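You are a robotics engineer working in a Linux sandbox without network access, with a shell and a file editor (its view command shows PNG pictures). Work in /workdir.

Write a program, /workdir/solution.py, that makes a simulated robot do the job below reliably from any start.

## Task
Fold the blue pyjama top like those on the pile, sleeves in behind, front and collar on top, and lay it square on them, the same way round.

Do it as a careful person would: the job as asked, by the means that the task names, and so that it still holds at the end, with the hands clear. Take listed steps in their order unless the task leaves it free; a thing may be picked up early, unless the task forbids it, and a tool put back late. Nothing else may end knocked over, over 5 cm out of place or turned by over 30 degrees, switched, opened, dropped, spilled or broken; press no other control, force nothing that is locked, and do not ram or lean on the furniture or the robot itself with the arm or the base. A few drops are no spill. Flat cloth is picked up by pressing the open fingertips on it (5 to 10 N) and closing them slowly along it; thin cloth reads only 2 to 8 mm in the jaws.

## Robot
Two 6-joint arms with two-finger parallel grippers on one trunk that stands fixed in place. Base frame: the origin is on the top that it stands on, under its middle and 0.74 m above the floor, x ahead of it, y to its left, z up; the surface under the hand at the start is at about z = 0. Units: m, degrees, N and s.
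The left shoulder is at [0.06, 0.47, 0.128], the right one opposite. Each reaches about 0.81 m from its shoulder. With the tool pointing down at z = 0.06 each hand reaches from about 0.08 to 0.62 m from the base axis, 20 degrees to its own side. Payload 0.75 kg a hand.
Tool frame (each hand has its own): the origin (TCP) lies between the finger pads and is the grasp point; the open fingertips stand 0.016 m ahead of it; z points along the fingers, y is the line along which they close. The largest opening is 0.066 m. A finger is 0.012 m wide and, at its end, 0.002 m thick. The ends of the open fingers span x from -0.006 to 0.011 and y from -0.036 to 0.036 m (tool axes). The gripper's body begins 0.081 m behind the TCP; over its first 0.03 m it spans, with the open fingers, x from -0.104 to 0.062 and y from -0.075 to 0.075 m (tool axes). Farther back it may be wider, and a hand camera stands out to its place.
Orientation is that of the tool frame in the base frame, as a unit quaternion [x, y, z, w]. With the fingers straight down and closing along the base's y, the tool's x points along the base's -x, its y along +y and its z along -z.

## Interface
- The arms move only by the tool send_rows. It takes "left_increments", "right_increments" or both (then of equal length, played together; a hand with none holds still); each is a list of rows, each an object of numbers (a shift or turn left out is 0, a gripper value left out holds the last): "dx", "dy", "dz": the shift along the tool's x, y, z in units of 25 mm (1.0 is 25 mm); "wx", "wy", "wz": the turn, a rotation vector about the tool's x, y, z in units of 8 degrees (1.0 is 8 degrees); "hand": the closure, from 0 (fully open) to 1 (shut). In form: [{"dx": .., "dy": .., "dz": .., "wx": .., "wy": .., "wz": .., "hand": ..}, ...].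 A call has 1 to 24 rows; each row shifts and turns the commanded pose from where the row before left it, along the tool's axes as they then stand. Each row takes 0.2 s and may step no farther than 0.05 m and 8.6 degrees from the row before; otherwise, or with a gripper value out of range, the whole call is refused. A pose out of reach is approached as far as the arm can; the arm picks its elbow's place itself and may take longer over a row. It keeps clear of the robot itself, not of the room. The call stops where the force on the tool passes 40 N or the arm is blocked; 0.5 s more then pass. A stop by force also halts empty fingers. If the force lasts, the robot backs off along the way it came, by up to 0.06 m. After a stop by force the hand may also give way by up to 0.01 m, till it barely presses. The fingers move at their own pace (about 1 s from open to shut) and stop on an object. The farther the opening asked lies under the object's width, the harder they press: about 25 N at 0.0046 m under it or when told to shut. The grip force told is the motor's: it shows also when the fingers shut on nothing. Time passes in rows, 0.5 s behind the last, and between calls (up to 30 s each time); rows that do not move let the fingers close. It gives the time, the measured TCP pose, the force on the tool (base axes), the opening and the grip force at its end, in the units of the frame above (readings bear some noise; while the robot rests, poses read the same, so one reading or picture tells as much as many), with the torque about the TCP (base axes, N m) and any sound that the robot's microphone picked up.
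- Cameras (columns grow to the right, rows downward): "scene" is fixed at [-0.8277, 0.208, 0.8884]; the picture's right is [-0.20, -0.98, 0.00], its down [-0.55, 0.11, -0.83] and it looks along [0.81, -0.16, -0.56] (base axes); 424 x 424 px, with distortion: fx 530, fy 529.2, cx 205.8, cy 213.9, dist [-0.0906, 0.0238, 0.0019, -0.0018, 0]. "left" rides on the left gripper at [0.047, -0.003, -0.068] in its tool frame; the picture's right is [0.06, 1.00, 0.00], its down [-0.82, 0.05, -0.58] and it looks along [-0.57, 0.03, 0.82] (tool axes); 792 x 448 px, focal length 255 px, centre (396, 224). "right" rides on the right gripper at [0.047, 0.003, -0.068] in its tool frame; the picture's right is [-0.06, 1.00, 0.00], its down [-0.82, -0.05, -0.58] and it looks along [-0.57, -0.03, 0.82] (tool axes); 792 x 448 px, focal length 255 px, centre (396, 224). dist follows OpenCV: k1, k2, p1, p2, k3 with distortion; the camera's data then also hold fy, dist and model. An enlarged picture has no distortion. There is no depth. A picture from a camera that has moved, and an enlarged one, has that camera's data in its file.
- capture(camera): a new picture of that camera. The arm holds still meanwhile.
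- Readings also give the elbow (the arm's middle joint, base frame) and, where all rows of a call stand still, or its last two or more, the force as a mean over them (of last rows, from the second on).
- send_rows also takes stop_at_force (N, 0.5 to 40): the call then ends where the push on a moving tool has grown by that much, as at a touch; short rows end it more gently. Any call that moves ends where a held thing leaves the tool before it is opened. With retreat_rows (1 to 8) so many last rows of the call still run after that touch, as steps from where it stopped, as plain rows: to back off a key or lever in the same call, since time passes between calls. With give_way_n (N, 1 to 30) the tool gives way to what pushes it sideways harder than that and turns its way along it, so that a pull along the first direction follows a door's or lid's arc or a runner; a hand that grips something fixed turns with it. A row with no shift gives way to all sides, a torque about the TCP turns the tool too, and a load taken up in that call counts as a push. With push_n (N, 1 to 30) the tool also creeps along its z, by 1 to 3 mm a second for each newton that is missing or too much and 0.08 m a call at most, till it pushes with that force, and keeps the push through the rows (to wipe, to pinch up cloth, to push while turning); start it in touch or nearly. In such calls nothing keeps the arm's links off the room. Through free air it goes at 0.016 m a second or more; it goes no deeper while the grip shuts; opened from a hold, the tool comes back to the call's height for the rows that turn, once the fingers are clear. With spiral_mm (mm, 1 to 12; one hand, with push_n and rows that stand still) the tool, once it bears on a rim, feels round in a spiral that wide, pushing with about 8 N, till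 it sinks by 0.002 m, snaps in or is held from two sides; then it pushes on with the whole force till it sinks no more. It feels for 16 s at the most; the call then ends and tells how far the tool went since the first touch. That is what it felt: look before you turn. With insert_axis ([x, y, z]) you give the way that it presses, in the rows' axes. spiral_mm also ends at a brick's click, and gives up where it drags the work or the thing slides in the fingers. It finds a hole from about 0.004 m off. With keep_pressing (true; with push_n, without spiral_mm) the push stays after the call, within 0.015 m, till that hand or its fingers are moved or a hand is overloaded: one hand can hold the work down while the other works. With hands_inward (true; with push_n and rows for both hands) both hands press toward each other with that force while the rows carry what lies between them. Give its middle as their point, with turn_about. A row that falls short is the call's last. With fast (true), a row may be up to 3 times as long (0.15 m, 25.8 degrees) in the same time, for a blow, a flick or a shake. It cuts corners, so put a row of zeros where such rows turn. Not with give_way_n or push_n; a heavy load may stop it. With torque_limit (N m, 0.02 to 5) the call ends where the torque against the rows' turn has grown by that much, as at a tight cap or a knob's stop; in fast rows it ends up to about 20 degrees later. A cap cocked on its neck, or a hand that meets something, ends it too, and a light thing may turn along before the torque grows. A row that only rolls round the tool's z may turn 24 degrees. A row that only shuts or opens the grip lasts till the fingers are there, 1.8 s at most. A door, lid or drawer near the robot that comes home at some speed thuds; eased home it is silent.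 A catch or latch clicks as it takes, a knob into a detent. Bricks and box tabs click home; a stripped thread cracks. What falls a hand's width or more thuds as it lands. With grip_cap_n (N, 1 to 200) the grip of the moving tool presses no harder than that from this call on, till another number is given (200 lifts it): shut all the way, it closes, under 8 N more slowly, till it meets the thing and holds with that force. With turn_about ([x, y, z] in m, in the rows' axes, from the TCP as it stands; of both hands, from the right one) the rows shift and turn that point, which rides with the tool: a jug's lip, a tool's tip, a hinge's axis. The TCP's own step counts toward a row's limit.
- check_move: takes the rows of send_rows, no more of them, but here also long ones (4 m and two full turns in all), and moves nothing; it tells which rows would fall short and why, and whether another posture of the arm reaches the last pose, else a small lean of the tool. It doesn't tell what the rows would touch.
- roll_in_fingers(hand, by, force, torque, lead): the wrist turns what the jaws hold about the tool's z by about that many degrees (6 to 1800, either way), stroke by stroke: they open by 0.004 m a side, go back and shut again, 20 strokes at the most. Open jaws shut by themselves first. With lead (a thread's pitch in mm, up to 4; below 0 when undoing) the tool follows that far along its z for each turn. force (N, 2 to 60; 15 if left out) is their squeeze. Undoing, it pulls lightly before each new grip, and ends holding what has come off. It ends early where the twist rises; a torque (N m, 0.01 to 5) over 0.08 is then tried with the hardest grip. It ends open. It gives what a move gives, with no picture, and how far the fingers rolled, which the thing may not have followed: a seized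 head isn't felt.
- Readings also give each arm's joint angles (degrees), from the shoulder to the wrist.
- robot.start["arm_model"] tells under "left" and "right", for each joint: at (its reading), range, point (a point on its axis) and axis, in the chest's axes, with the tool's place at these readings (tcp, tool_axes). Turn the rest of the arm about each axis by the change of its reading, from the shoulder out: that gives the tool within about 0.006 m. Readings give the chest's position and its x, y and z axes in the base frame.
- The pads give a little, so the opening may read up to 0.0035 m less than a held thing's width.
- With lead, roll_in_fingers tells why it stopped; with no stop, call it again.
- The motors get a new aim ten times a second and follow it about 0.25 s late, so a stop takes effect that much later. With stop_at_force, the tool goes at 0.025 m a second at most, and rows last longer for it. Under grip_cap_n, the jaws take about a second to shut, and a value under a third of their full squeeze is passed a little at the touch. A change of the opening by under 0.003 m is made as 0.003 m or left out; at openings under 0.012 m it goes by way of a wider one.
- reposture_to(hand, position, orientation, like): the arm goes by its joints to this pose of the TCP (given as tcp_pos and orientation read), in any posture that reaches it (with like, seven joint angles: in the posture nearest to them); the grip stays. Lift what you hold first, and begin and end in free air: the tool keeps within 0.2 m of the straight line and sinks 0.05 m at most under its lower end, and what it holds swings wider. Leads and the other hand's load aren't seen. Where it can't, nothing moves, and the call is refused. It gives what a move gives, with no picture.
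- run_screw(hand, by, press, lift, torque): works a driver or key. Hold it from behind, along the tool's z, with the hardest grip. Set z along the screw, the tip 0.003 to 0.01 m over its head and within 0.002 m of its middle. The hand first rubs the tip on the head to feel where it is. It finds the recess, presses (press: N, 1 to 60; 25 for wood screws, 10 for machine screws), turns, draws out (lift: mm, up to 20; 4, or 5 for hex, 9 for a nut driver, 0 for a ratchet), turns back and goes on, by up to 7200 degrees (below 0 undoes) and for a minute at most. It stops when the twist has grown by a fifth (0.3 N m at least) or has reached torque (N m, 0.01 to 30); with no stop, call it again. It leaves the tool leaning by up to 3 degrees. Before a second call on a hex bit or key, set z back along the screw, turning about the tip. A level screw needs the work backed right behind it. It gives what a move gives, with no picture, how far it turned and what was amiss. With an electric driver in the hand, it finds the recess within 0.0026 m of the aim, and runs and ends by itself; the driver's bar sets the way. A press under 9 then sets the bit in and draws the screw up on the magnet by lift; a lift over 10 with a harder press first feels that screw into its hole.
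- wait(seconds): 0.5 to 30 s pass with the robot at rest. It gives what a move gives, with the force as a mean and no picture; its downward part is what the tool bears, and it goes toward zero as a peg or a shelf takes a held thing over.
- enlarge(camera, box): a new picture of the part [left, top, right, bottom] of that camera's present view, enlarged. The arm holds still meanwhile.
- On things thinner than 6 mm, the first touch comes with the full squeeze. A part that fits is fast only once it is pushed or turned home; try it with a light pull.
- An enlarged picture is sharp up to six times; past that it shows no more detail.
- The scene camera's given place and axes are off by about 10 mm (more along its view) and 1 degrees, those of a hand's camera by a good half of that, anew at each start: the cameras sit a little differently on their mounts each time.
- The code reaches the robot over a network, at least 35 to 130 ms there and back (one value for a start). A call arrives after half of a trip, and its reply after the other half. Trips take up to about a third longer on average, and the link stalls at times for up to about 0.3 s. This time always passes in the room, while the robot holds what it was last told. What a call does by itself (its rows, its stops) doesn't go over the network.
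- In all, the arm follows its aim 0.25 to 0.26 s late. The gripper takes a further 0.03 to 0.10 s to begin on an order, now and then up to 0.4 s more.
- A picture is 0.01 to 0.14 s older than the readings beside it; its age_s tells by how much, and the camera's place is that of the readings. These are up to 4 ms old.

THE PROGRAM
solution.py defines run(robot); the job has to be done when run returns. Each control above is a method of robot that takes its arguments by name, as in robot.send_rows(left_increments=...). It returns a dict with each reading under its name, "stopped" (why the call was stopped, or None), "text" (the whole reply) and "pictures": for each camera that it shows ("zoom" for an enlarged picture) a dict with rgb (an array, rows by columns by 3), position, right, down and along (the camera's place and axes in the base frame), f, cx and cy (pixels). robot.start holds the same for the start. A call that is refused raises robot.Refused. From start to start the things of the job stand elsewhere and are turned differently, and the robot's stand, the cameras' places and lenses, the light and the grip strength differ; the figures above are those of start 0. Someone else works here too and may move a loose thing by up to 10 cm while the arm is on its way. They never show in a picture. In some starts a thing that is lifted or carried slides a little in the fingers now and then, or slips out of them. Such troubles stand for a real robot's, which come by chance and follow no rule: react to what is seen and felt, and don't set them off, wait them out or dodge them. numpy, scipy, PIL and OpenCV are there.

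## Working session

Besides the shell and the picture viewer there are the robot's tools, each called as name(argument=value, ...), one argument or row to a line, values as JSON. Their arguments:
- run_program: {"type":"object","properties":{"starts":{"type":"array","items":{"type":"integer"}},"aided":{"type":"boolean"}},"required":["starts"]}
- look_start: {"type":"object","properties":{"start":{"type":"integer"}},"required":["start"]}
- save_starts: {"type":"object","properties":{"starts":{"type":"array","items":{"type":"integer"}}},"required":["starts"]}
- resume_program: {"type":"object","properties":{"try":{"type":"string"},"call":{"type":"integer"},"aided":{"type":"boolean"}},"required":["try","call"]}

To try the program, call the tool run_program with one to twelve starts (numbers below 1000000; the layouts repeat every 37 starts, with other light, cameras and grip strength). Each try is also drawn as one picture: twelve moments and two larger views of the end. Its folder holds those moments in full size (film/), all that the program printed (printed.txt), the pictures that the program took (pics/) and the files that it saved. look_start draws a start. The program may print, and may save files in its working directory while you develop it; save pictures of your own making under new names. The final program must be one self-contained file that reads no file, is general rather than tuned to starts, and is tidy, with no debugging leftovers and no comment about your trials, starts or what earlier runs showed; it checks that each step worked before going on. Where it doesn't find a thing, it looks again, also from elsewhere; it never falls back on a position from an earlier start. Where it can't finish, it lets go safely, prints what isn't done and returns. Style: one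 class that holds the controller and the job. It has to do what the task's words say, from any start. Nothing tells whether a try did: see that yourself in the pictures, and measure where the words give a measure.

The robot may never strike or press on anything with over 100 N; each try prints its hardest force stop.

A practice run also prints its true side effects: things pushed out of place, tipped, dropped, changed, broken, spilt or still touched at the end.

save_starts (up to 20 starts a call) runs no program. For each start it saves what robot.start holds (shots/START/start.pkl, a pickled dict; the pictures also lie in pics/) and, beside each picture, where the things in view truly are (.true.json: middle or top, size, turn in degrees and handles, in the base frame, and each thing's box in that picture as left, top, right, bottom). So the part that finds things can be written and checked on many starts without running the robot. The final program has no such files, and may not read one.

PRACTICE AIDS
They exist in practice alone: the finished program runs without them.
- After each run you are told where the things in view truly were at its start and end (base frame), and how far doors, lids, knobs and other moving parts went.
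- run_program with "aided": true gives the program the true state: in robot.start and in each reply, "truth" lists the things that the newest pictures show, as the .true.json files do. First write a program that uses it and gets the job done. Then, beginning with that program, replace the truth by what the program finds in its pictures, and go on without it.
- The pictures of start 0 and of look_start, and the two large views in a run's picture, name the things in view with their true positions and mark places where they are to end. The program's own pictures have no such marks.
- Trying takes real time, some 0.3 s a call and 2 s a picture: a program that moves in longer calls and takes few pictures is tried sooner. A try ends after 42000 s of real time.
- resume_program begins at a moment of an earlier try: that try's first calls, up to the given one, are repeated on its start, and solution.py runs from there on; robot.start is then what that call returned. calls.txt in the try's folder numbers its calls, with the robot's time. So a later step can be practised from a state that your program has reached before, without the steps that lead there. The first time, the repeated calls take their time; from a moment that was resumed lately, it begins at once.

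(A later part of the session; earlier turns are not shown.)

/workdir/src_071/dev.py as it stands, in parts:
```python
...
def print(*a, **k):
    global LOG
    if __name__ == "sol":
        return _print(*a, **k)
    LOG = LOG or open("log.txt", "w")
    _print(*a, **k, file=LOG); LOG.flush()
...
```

View /workdir/v/e071a.jpg

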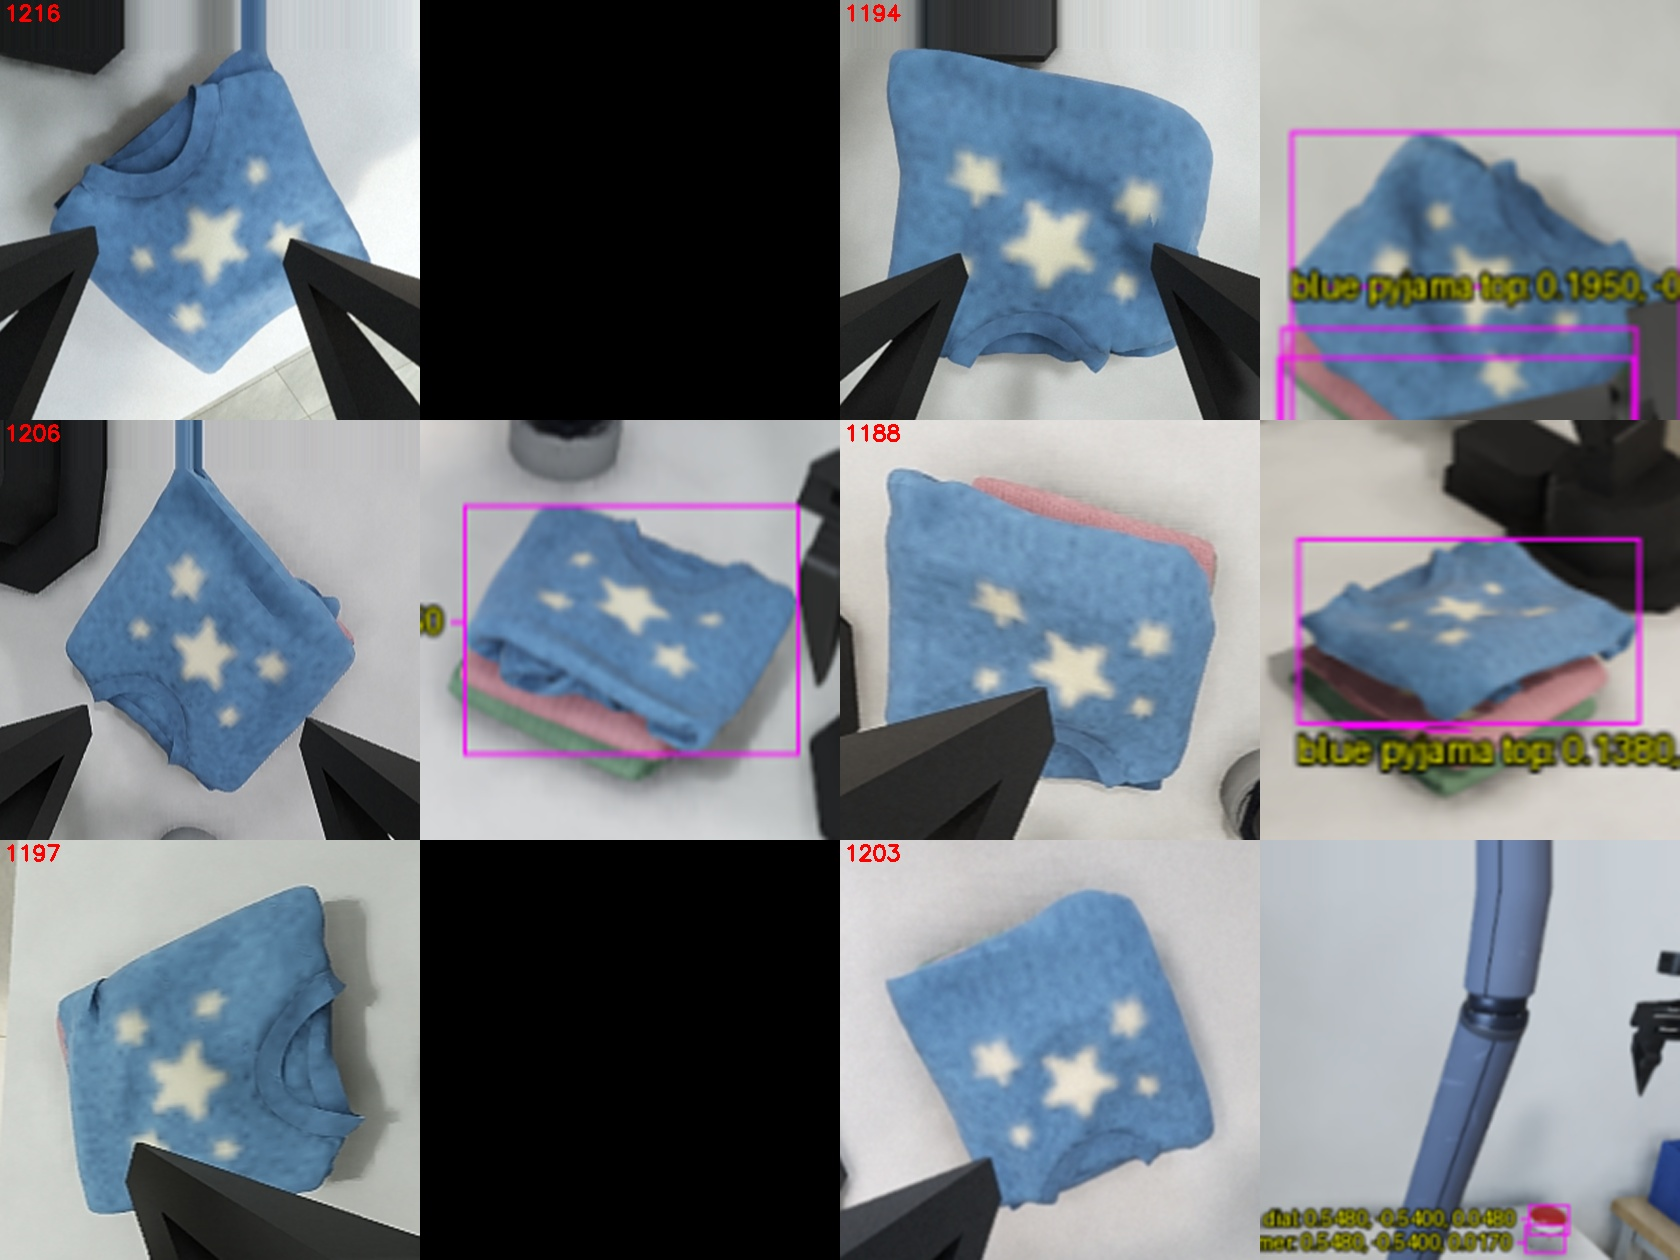

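View /workdir/v/e071b.jpg

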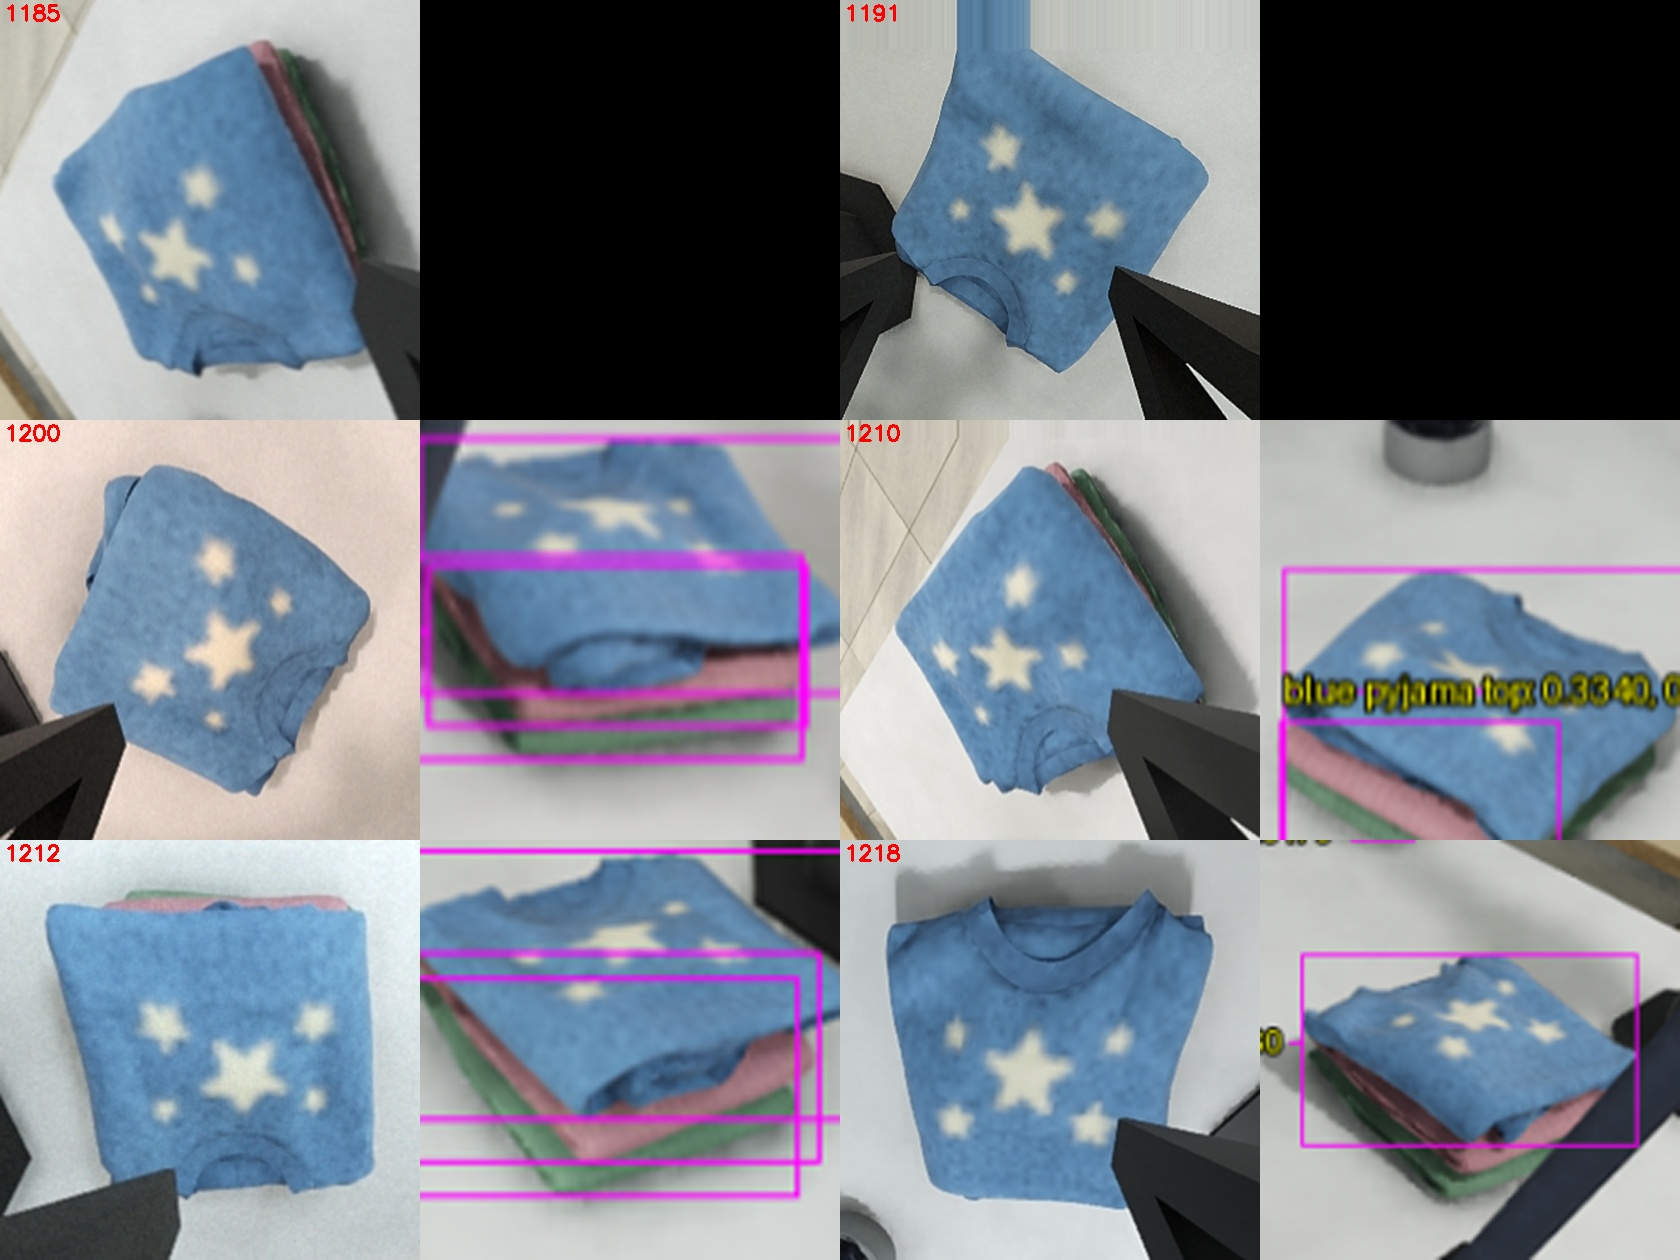

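```bash
cd /workdir; head -5 runs/071_start1194/calls.txt; for d in runs/071_start*; do echo $d $(grep -ciE "stopp|slip|left the|thud|refus|block" $d/calls.txt) pushes $(grep -c push_n $d/calls.txt); done; grep -hiE "stopp|slip|left the|thud|refus|block" runs/071_start*/calls.txt | cut -c1-200 | head; echo; grep -vE "^push|seen|^ *#" runs/071_start1194/re/log.txt | cut -c1-220 | tail -40; sed -n 1,80p src/c3_fold.py; sed -n 75,112p src/a_head.py
```

```text
1 1.4 s send_rows
2 1.5 s capture
3 1.6 s enlarge
4 1.8 s capture
5 1.9 s enlarge
runs/071_start1185 0 pushes 0
runs/071_start1188 0 pushes 0
runs/071_start1191 0 pushes 0
runs/071_start1194 0 pushes 0
runs/071_start1197 0 pushes 0
runs/071_start1200 0 pushes 0
runs/071_start1203 0 pushes 0
runs/071_start1206 0 pushes 0
runs/071_start1210 0 pushes 0
runs/071_start1212 0 pushes 0
runs/071_start1216 0 pushes 0
runs/071_start1218 0 pushes 0

[heap] #173 t=120.69999999999999 wall=18 | l [0.198 0.376 0.341] e[-3.  2.  0.] F[0.1, -0.2, -0.4] g66.0 | r [ 0.204 -0.096  0.376] e[-0.  2. -2.] F[0.1, 0.5, -0.3] g66.0
      press #177 66 {'left': 4.0, 'right': 4.0}
[pinch True] #177 t=126.69999999999999 wall=18 | l [0.147 0.162 0.015] e[-2.  6.  2.] F[0.1, -0.2, -0.4] g4.0 | r [ 0.206 -0.062  0.013] e[-0. -7. -0.] F[0.1, 0.5, -0.3] g4.0
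PULLS 0.347 0.7 0.7 0.7 0.7 0.7 0.7 0.7 0.7
[release] #196 t=145.50000000000006 wall=18 | l [0.223 0.437 0.1  ] e[ 3. -0. 10.] F[0.1, -0.2, -0.4] g4.0 | r [ 0.22  -0.085  0.095] e[ 0. -0.  5.] F[0.1, 0.5, -0.3] g4.0
[L] #206 t=151.90000000000006 wall=19 | l [0.299 0.44  0.347] e[-1.  2.  5.] F[0.1, -0.2, -0.4] g66.0 | r [ 0.305 -0.082  0.361] e[1. 0. 3.] F[0.1, 0.5, -0.3] g66.0
TOP {'origin': [0.206, 0.167], 'axes': [[1.0, 0.0], [0.0, 1.0]], 'length': 0.234, 'star': 0.062}
      press #210 24 {'left': 4.0, 'right': 4.0}
[pinch True] #210 t=158.10000000000008 wall=19 | l [0.345 0.251 0.017] e[-3.  2.  2.] F[0.1, -0.2, -0.4] g4.0 | r [0.346 0.074 0.017] e[-2. -4. -2.] F[0.1, 0.5, -0.3] g4.0
[release] #211 t=160.30000000000007 wall=19 | l [0.422 0.252 0.03 ] e[3. 0. 6.] F[0.1, -0.2, -0.4] g4.0 | r [0.42  0.069 0.024] e[ 1. -5. -0.] F[0.1, 0.5, -0.3] g4.0
[A] #221 t=167.70000000000007 wall=19 | l [0.299 0.438 0.348] e[-1.  0.  5.] F[0.1, -0.2, -0.4] g66.0 | r [ 0.304 -0.083  0.361] e[0. 0. 3.] F[0.1, 0.5, -0.3] g66.0
TOP {'origin': [0.248, 0.165], 'axes': [[1.0, -0.01], [0.01, 1.0]], 'length': 0.194, 'star': 0.098}
spot [ 0.282 -0.205  2.33 ] [0. 0. 0.]
      carry l [0.422 0.067 0.08 ] lean  10/ 12 cant   5 q [  44.   45.   48.   11.   91. -136.] r [0.272 0.065 0.08 ] lean  30/ 30 cant  -0 q [ 79.  43.  56. -30.  76.  84.]
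      carry l [0.432 0.049 0.201] lean   0/ 12 cant  20 q [  43.   33.   47.   14.   86. -135.] r [0.279 0.047 0.199] lean  30/ 30 cant   5 q [ 77.  33.  50. -28.  85.  78.]
      carry l [0.448 0.035 0.282] lean  10/ 12 cant  35 q [  40.   30.   43.   24.   81. -118.] r [ 0.306 -0.026  0.279] lean  30/ 30 cant  10 q [ 66.  10.  72. -14.  70.  47.]
      carry l [0.418 0.029 0.361] lean  15/ 12 cant  40 q [ 46.  21.  44.  14.  75. -92.] r [ 0.311 -0.083  0.358] lean  30/ 30 cant  25 q [48.  1. 71. 21. 76.  9.]
      carry l [0.353 0.017 0.442] lean  30/ 12 cant  45 q [ 58.  12.  46.  -2.  70. -61.] r [ 0.309 -0.134  0.439] lean  35/ 30 cant  30 q [ 34.  10.  44.  45. 106. -10.]
      carry l [ 0.264 -0.015  0.541] lean  55/ 12 cant  55 q [ 73.   9.  41. -16.  61. -47.] r [ 0.27  -0.174  0.539] lean  57/ 30 cant  50 q [ 23.   8.  41.  78. 108.  15.]
      carry l [ 0.28  -0.054  0.587] lean  49/ 12 cant  96 q [ 78.  14.  42. -51.  42. -52.] r [ 0.287 -0.214  0.584] lean  54/ 30 cant  90 q [ 15.  13.  41. 104. 109.  38.]
      carry l [ 0.29  -0.053  0.551] lean  45/ 12 cant  85 q [ 78.  16.  41. -50.  50. -47.] r [ 0.297 -0.213  0.549] lean  54/ 30 cant  77 q [ 15.  14.  42.  97. 113.  28.]
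      carry l [ 0.345 -0.052  0.461] lean  40/ 12 cant  65 q [ 71.  18.  46. -36.  54. -39.] r [ 0.352 -0.21   0.458] lean  53/ 30 cant  64 q [ 14.  17.  50.  84. 117.   5.]
      carry l [ 0.286 -0.07   0.369] lean  35/ 12 cant  35 q [ 74.  23.  42. -20.  71. -26.] r [ 0.288 -0.226  0.371] lean  35/ 30 cant  35 q [ 21.   1.  73.  51. 116. -40.]
      carry l [ 0.23  -0.087  0.317] lean  30/ 12 cant  25 q [ 79.  26.  43. -17.  77. -17.] r [ 0.226 -0.241  0.324] lean  30/ 30 cant  30 q [ 26. -13.  94.  42. 108. -48.]
      carry l [ 0.143 -0.109  0.254] lean  25/ 12 cant  15 q [ 86.  31.  44. -13.  80.  -5.] r [ 0.13  -0.262  0.261] lean  30/ 30 cant  15 q [ 41. -38. 122.  32.  87. -46.]
      carry l [ 0.175 -0.11   0.241] lean  25/ 12 cant  10 q [81. 32. 43. -6. 79. -9.] r [ 0.166 -0.263  0.249] lean  30/ 30 cant  10 q [ 36. -35. 122.  30.  84. -54.]
      carry l [ 0.249 -0.114  0.216] lean  25/ 12 cant  15 q [ 75.  35.  43.  -8.  74. -16.] r [ 0.249 -0.267  0.22 ] lean  30/ 30 cant   5 q [ 26. -24. 119.  30.  78. -70.]
      carry l [ 0.312 -0.12   0.159] lean  25/ 12 cant  15 q [ 68.  41.  43.  -5.  67. -22.] r [ 0.32  -0.272  0.161] lean  30/ 30 cant  -0 q [ 20. -12. 120.  32.  66. -84.]
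      carry l [ 0.342 -0.126  0.11 ] lean  25/ 12 cant  15 q [ 66.  47.  43.  -4.  62. -24.] r [ 0.352 -0.276  0.11 ] lean  30/ 30 cant  -0 q [ 17.  -3. 121.  34.  59. -93.]
      carry l [ 0.349 -0.128  0.092] lean  25/ 12 cant  15 q [ 65.  48.  43.  -4.  60. -25.] r [ 0.359 -0.278  0.092] lean  30/ 30 cant  -0 q [ 16.  -0. 121.  36.  56. -96.]
      press #230 45 {'left': 4.0, 'right': 4.0}
      press #234 52 {'right': 4.0}
      press #238 60 {'right': 4.0}
[pinch True] #238 t=190.20000000000013 wall=22 | l [0.425 0.067 0.012] e[-2.  2. -1.] F[0.1, -0.2, -0.4] g4.0 | r [0.27  0.07  0.019] e[-4. -3. -2.] F[0.1, 0.5, -0.3] g4.0
FOLD True
[outline] #243 t=215.50000000000014 wall=22 | l [0.328 0.519 0.369] e[-1. -1.  7.] F[0.1, -0.2, -0.4] g66.0 | r [ 0.169 -0.323  0.385] e[-4. -3.  9.] F[0.1, 0.5, -0.3] g66.0
TUCK [1.    0.062 0.114 0.091 0.018 0.058 0.015]
      tips [(212, -72, 32), (216, -91, 38), (216, -87, 69), (217, -100, 61), (217, -112, 58), (217, -122, 58), (218, -132, 58), (212, -66, 56)] lean 40.0
[tucked] #253 t=226.5000000000002 wall=22 | l [0.328 0.519 0.369] e[-1. -1.  7.] F[0.1, -0.2, -0.4] g66.0 | r [ 0.209 -0.056  0.156] e[-3.  1.  9.] F[0.1, 0.5, -0.3] g4.0
[outline] #256 t=228.8000000000002 wall=22 | l [0.331 0.52  0.367] e[ 0. -0.  6.] F[0.1, -0.2, -0.4] g66.0 | r [ 0.171 -0.322  0.376] e[-2. -2.  2.] F[0.1, 0.5, -0.3] g66.0

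    # --------------------------------------------------- folding onto the pile

    def spot_pile(self):
        """See exactly where the pile stands, by its print."""
        for hand in sorted(SIDES, key=lambda hand: -SIGN[hand] * self.side):
            self.settle_at(self.viewpoint(hand, 0.12))
            sight = self.sight_pile(hand)[1]
            if sight:
                stars = STARS[sight["stars"]]
                seen = [on_plane(sight, pixel, z)[:2] for pixel, z in zip(sight["pixels"], stars[:, 2])]
                yaw, shift = fit_rigid(stars[:, :2], np.array(seen))
                self.pile = np.r_[shift, yaw]
                return
        self.locate_pile(hand)

    def side_grips(self, top, ends, sign):
        """Poses that pinch the top's side at these distances from its fold, the hands leaning toward each other."""
        yaw, lean = every(np.arange(-30, 31, 5.0), np.arange(-45, 46, 2.5))
        start, offers = heading(top["axes"][:, 0]), {}
        for (hand, end), facing, wanted in zip(ends.items(), (180, 0), (COLLAR_LEAN, FOLD_LEAN[self.side])):
            spot = top["origin"] + top["axes"] @ [end, sign * SIDE_PINCH[1]]
            cost = 0.3 * (lean - wanted) ** 2 + 4 * yaw ** 2
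            offers[hand] = (*touching(spot, tool(start + facing + yaw, lean)), cost)
        return self.pair(offers)

    def way_onto_pile(self, top, ends, sign, grips):
        """Stages of poses: the pinched top is lifted, turned like the pile, hung over it and lowered to and fro."""
        (inner, collar_end), (outer, fold_end) = ends.items()
        size, start = max(top["length"], top["star"] + 0.11), heading(top["axes"][:, 0])
        span, off_middle = collar_end - fold_end, (collar_end + fold_end - size) / 2
        lying, goal = top["origin"] + size / 2 * top["axes"][:, 0], start + wrap(self.pile[2] + 90 - start)
        leans = {hand: np.degrees(np.arcsin(grips[hand][1][:2, 2] @ direction(start))) for hand in SIDES}
        stages = [[(lying + moved * (self.pile[:2] - lying), start + turned * (goal - start), across, 0, z, 0, 0)
                   for moved, turned, across, z in RISE]]
        stages += [[(self.pile[:2] - DRIFT[self.side], goal, across, on, PILE_TOP + z, tilt, skew)
                    for across, on, z, tilt, skew in stage] for stage in [HANG] + PLEATS]
        last = grips
        for stage in stages:
            for index, (middle, angle, across, on, z, tilt, skew) in enumerate(stage):
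                ahead, out = direction(angle), sign * direction(angle + 90)
                hanging = np.clip((z - PILE_TOP - 0.04) / 0.16, 0, 1)
                on, tilt = on + hanging * SWAY[self.side], tilt + hanging * TILT[self.side]
                centre = at(middle + (on + off_middle) * ahead + across * out, z)
                half = at(np.sqrt((span + TAUT * z) ** 2 - tilt ** 2 - skew ** 2) * ahead - skew * out, -tilt) / 2
                cant = CANT[self.side] * np.clip((z - 0.24) / 0.1, 0, 1)
                last = stage[index] = self.carrying({inner: (centre + half, angle + 180, -leans[inner], 1.0, 0.0),
                                                     outer: (centre - half, angle, leans[outer], 4.0, cant)}, last)
        return stages

    def lay(self, rise, hang, *pleats):
        """Carry the pinched top through its poses, letting it hang still before it is lowered. Tells if it held."""
        if not (self.carry(rise, 0.04) and self.carry(hang, 0.02)):
            return False
        self.state = self.robot.wait(seconds=1.0)
        return all(self.carry(pleat, 0.022) for pleat in pleats)

    def slip_out(self, outward):
        """Open the hands on the folded top, sweep its edge outward and draw the fingers out of it."""
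        self.hold_still(SIDES, [0.6, 0.6])
        swept = {hand: (self.aim(hand)[0] + at(SWEEP * outward, 0.0), self.aim(hand)[1]) for hand in SIDES}
        self.move(*[{hand: self.nearest(hand, p - back * axes[:, 2], axes) for hand, (p, axes) in swept.items()}
                    for back in (0.0, 0.04)], step=0.02)
        self.move(self.lifted(SIDES, 0.08))

    def fold_onto_pile(self, top):
        """Pinch the top along one side, hang it over the pile and lay it down on its sleeves. Tells if it held."""
        (inner, outer), sign = SIDES[::-self.side], np.sign(top["axes"][1, 1] * self.side)
        ends = {inner: min(top["star"] + SIDE_PINCH[0], top["length"] - 0.02), outer: FOLD_MARGIN[self.side]}
        grips = self.side_grips(top, ends, sign)
        stages = self.way_onto_pile(top, ends, sign, grips)
        nudges = {inner: top["axes"] @ [0.0, -0.004 * sign], outer: top["axes"] @ [0.002, -0.004 * sign]}
        self.pinch(grips, SIDE_OPENINGS, nudges, SIDE_FORCE, {inner: ALL_LAYERS, outer: WHOLE_FOLD})
        if not (self.holding(ALL_LAYERS) and self.lay(*stages)):
            self.let_go()
            return False
        self.slip_out(-sign * direction(self.pile[2]))
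        return True

    def outline(self):

# The openings from which successive pinches start. A narrow one takes the upper layers alone.
NECK_OPENINGS, FOLD_OPENINGS, SIDE_OPENINGS = (0.024, 0.027, 0.03, 0.033), (0.036, 0.042, 0.05), (0.045, 0.052, 0.06)

# How hard the fingertips press on the cuffs, on what they draw over the table, and on the top's side.
CUFF_FORCE, DRAW_FORCE, SIDE_FORCE = 3.5, 4.0, 6.0

# The ways on which the top is laid out from its cuffs and on which its fold is drawn back: distance, and height.
SPREAD_WAY = [(-0.02, 0.36), (0.0, 0.31), (0.11, 0.18), (0.235, 0.09)]
UNROLL_WAY = [(0.015, 0.08), (0.06, 0.17), (-0.005, 0.13), (-0.05, 0.06), (-0.06, 0.024)]

# The way on which it is lifted by its side: the shares of its way and of its turn to the pile, its offset and height.
RISE = [(0, 0, 0.1, 0.08), (0.05, 0, 0.1, 0.2), (0.25, 0.25, 0.08, 0.28), (0.45, 0.5, 0.05, 0.36),
        (0.62, 0.8, 0.02, 0.44)]

# The way on which it is laid on the pile in pleats: across the pile, toward its collar, above its top, and how much
# higher and farther across than the collar's end the folded end is held.
HANG = [(-0.008, 0.1, 0.49, 0.0, 0.0), (0.007, 0.06, 0.535, 0.0, 0.0)]
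PLEATS = [[(0.017, 0.06, 0.5, 0.0, 0.0), (0.072, 0.06, 0.41, 0.0, 0.0)],
          [(0.01, 0.045, 0.32, 0.005, -0.005), (-0.05, 0.032, 0.27, 0.01, -0.01), (-0.142, 0.014, 0.207, 0.01, -0.02)],
          [(-0.108, 0.012, 0.195, 0.01, -0.016), (-0.03, 0.008, 0.168, 0.007, -0.006)],
          [(0.037, 0.006, 0.11, 0.003, 0.002), (0.068, 0.005, 0.06, 0.0, 0.004), (0.075, 0.005, 0.042, 0.0, 0.004)]]

# The hand at the collar leans toward the other by this angle. Both sweep this far outward as they let go.
COLLAR_LEAN, SWEEP = 35.0, 0.015

# By the pile's side of the table: how far from the fold the other hand pinches, how it leans, and how it cants aloft.
FOLD_MARGIN, FOLD_LEAN, CANT = {1: 0.018, -1: 0.024}, {1: 35.0, -1: 30.0}, {1: 0.0, -1: 35.0}

# Likewise, how much farther toward the collar the top is held while it hangs, and how much higher its folded end.
SWAY, TILT = {1: 0.024, -1: 0.017}, {1: 0.008, -1: -0.003}

# Likewise, how much farther out it comes down, since hands that reach out lean away from the robot.
DRIFT = {1: (0.009, 0.0), -1: (0.003, 0.0)}

# The hands draw apart by this share of their height, so that the cloth stays taut between them.
TAUT = 0.02
```

```bash
cd /workdir; python - <<'E'
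import glob,re
for d in sorted(glob.glob('runs/071_start*')+glob.glob('runs/060_start*')+glob.glob('runs/062_start*')+glob.glob('runs/058_start*')):
    C=[l.split() for l in open(d+'/calls.txt')]
    w=[i for i,c in enumerate(C) if c[3]=='wait']
    s=int(d.split('start')[1]); B=s%37 in (0,3,6,10,12,16,18,19,23,24,34,35)
    i=w[-1]; j=i
    while C[j][3] not in('capture','enlarge'): j-=1
    print(s,s%37,'B' if B else 'A','waits',len(w),'calls before hang',i-j, 'extra', set(' '.join(c[4:]) for c in C if len(c)>4))
E
```

```text
1074 1 A waits 58 calls before hang 6 extra set()
1077 4 A waits 53 calls before hang 6 extra set()
1080 7 A waits 60 calls before hang 6 extra set()
1083 10 B waits 56 calls before hang 6 extra set()
1086 13 A waits 67 calls before hang 6 extra set()
1089 16 B waits 59 calls before hang 6 extra set()
1092 19 B waits 58 calls before hang 6 extra set()
1095 22 A waits 53 calls before hang 6 extra set()
1098 25 A waits 63 calls before hang 6 extra set()
1101 28 A waits 58 calls before hang 6 extra set()
1104 31 A waits 57 calls before hang 6 extra set()
1107 34 B waits 61 calls before hang 6 extra set()
1110 0 B waits 66 calls before hang 6 extra set()
1113 3 B waits 59 calls before hang 6 extra set()
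1116 6 B waits 58 calls before hang 6 extra set()
1119 9 A waits 56 calls before hang 6 extra set()
1122 12 B waits 66 calls before hang 6 extra set()
1125 15 A waits 57 calls before hang 6 extra set()
1128 18 B waits 65 calls before hang 6 extra set()
1131 21 A waits 60 calls before hang 6 extra set()
1134 24 B waits 58 calls before hang 6 extra set()
1137 27 A waits 58 calls before hang 6 extra set()
1140 30 A waits 67 calls before hang 6 extra set()
1143 33 A waits 55 calls before hang 6 extra set()
1149 2 A waits 61 calls before hang 6 extra set()
1152 5 A waits 59 calls before hang 6 extra set()
1155 8 A waits 53 calls before hang 7 extra set()
1158 11 A waits 71 calls before hang 6 extra set()
1161 14 A waits 58 calls before hang 6 extra set()
1164 17 A waits 56 calls before hang 6 extra set()
1167 20 A waits 55 calls before hang 6 extra set()
1170 23 B waits 57 calls before hang 6 extra set()
1173 26 A waits 57 calls before hang 6 extra set()
1176 29 A waits 57 calls before hang 6 extra set()
1179 32 A waits 67 calls before hang 6 extra set()
1182 35 B waits 52 calls before hang 6 extra set()
1185 1 A waits 58 calls before hang 6 extra set()
1188 4 A waits 53 calls before hang 6 extra set()
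1191 7 A waits 63 calls before hang 6 extra set()
1194 10 B waits 60 calls before hang 6 extra set()
1197 13 A waits 60 calls before hang 6 extra set()
1200 16 B waits 57 calls before hang 6 extra set()
1203 19 B waits 58 calls before hang 6 extra set()
1206 22 A waits 54 calls before hang 6 extra set()
1210 26 A waits 61 calls before hang 6 extra set()
1212 28 A waits 52 calls before hang 6 extra set()
1216 32 A waits 59 calls before hang 6 extra set()
1218 34 B waits 58 calls before hang 6 extra set()
```

```bash
cd /workdir; python - <<'E'
import glob,re
for d in sorted(glob.glob('runs/071_start*')+glob.glob('runs/060_start*')):
    C=[l.split() for l in open(d+'/calls.txt')]
    t=''.join({'send_rows':'s','wait':'w','capture':'|','enlarge':'|'}.get(c[3],'?') for c in C)
    s=int(d.split('start')[1]); B=s%37 in (0,3,6,10,12,16,18,19,23,24,34,35)
    seg=[re.sub(r's+',lambda m:str(len(m[0])),x) for x in t.split('|') if len(x)>=9]
    print(s,'B' if B else 'A',' '.join(seg))
E
sed -n 253,285p src/b_ctrl.py
```

```text
1110 B 6w1w1w1w1w1w1w1w5w 8w 7w8w
1113 B 6w1w1w1w1w1w1w1w5w 8w 7w8w
1116 B 7w1w1w1w1w1w5w 12w 16w 7w8w
1119 A 6w1w1w1w1w1w1w1w5w 12w 7w8w
1122 B 7w1w1w1w1w1w1w1w5w 8w 7w8w
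1125 A 6w1w1w1w1w1w1w1w5w 12w 7w8w
1128 B 6w1w1w1w1w1w1w1w5w 8w 8w 8w 8w 7w8w 11w
1131 A 6w1w1w1w1w1w1w1w5w 8w 7w8w
1134 B 6w1w1w1w1w1w1w1w5w 8w 7w8w
1137 A 6w1w1w1w1w1w1w1w5w 12w 6w8w
1140 A 6w1w1w1w1w1w1w1w5w 8w 6w8w
1143 A 6w1w1w1w1w1w1w1w5w 8w 6w8w
1185 A 6w1w1w1w1w1w1w1w5w 8w 6w8w
1188 A 7w1w1w1w1w1w1w1w5w 8w 6w8w
1191 A 6w1w1w1w1w1w1w1w5w 12w 8w8w
1194 B 6w1w1w1w1w1w1w1w5w 8w 7w8w 11w
1197 A 6w1w1w1w1w1w1w1w5w 8w 6w8w
1200 B 6w1w1w1w1w1w1w1w5w 8w 8w 11w8w
1203 B 7w1w1w1w1w1w1w1w5w 12w 7w8w
1206 A 6w1w1w1w1w1w1w1w5w 8w 6w8w 11w
1210 A 6w1w1w1w1w1w1w1w5w 8w 12w 7w8w
1212 A 6w1w1w1w1w1w1w1w5w 8w 7w8w
1216 A 6w1w1w1w1w1w1w1w5w 8w 6w8w
1218 B 7w1w1w1w1w1w1w1w5w 13w 7w8w 11w
    def pinch(self, poses, openings, nudges, force, wanted=None):
        """Press on the poses and gather cloth. Tells whether both hands hold any.

        A hand that holds less than wanted tries again from the next opening, with its spot moved by its nudge.
        """
        hands, wanted = list(poses), wanted or dict.fromkeys(poses, HELD)
        self.travel({hand: self.nearest(hand, p + 0.1 * UP, axes) for hand, (p, axes) in poses.items()},
                    closure_for(openings[0]))
        for attempt, opening in enumerate(openings):
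            start = closure_for(opening)
            if attempt:
                self.hold_still(hands, [start])
            spots = {hand: poses[hand][0] + at(attempt * nudges[hand], 0.0) for hand in hands}
            self.move({hand: self.nearest(hand, spots[hand] + 0.022 * UP, poses[hand][1]) for hand in hands}, step=0.03)
            lag = {hand: (spots[hand] - self.pose(hand)[0]).clip(-0.008, 0.008) for hand in hands}
            self.move({hand: self.nearest(hand, spots[hand] + at(lag[hand], 0.002), poses[hand][1]) for hand in hands})
            self.press(hands, np.r_[np.full(4, start), np.linspace(start, 1, 2 + int(opening / 0.018))[1:]], force)
            if any(self.gap(hand) > 0.012 for hand in hands):
                self.hold_still(hands, [1.0, 1.0])
            hands = [hand for hand in hands if self.gap(hand) <= wanted[hand]]
            if not hands:
                break
        return self.holding()

    def release(self, opening, rise=0.09):
        self.hold_still(SIDES, np.full(2, closure_for(opening)))
        self.move(self.lifted(SIDES, rise))

    # ----------------------------------------------------------------- cameras

    @staticmethod
    def camera_axes(picture):
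        return Rotation.from_matrix(np.c_[picture["right"], picture["down"], picture["along"]]).as_matrix()
```

```bash
cd /workdir; cmp solution.py final_071.py && echo verified-file-in-place; grep -c "^class " solution.py; grep -nE "print\(" solution.py; grep -niE "trial|earlier run|start [0-9]|debug|truth|todo" solution.py; wc -l solution.py
```

```text
verified-file-in-place
1
1438:                    print(f"{lack}.")
1440:                print(f"{lack}: {trouble}.")
1444 solution.py
```

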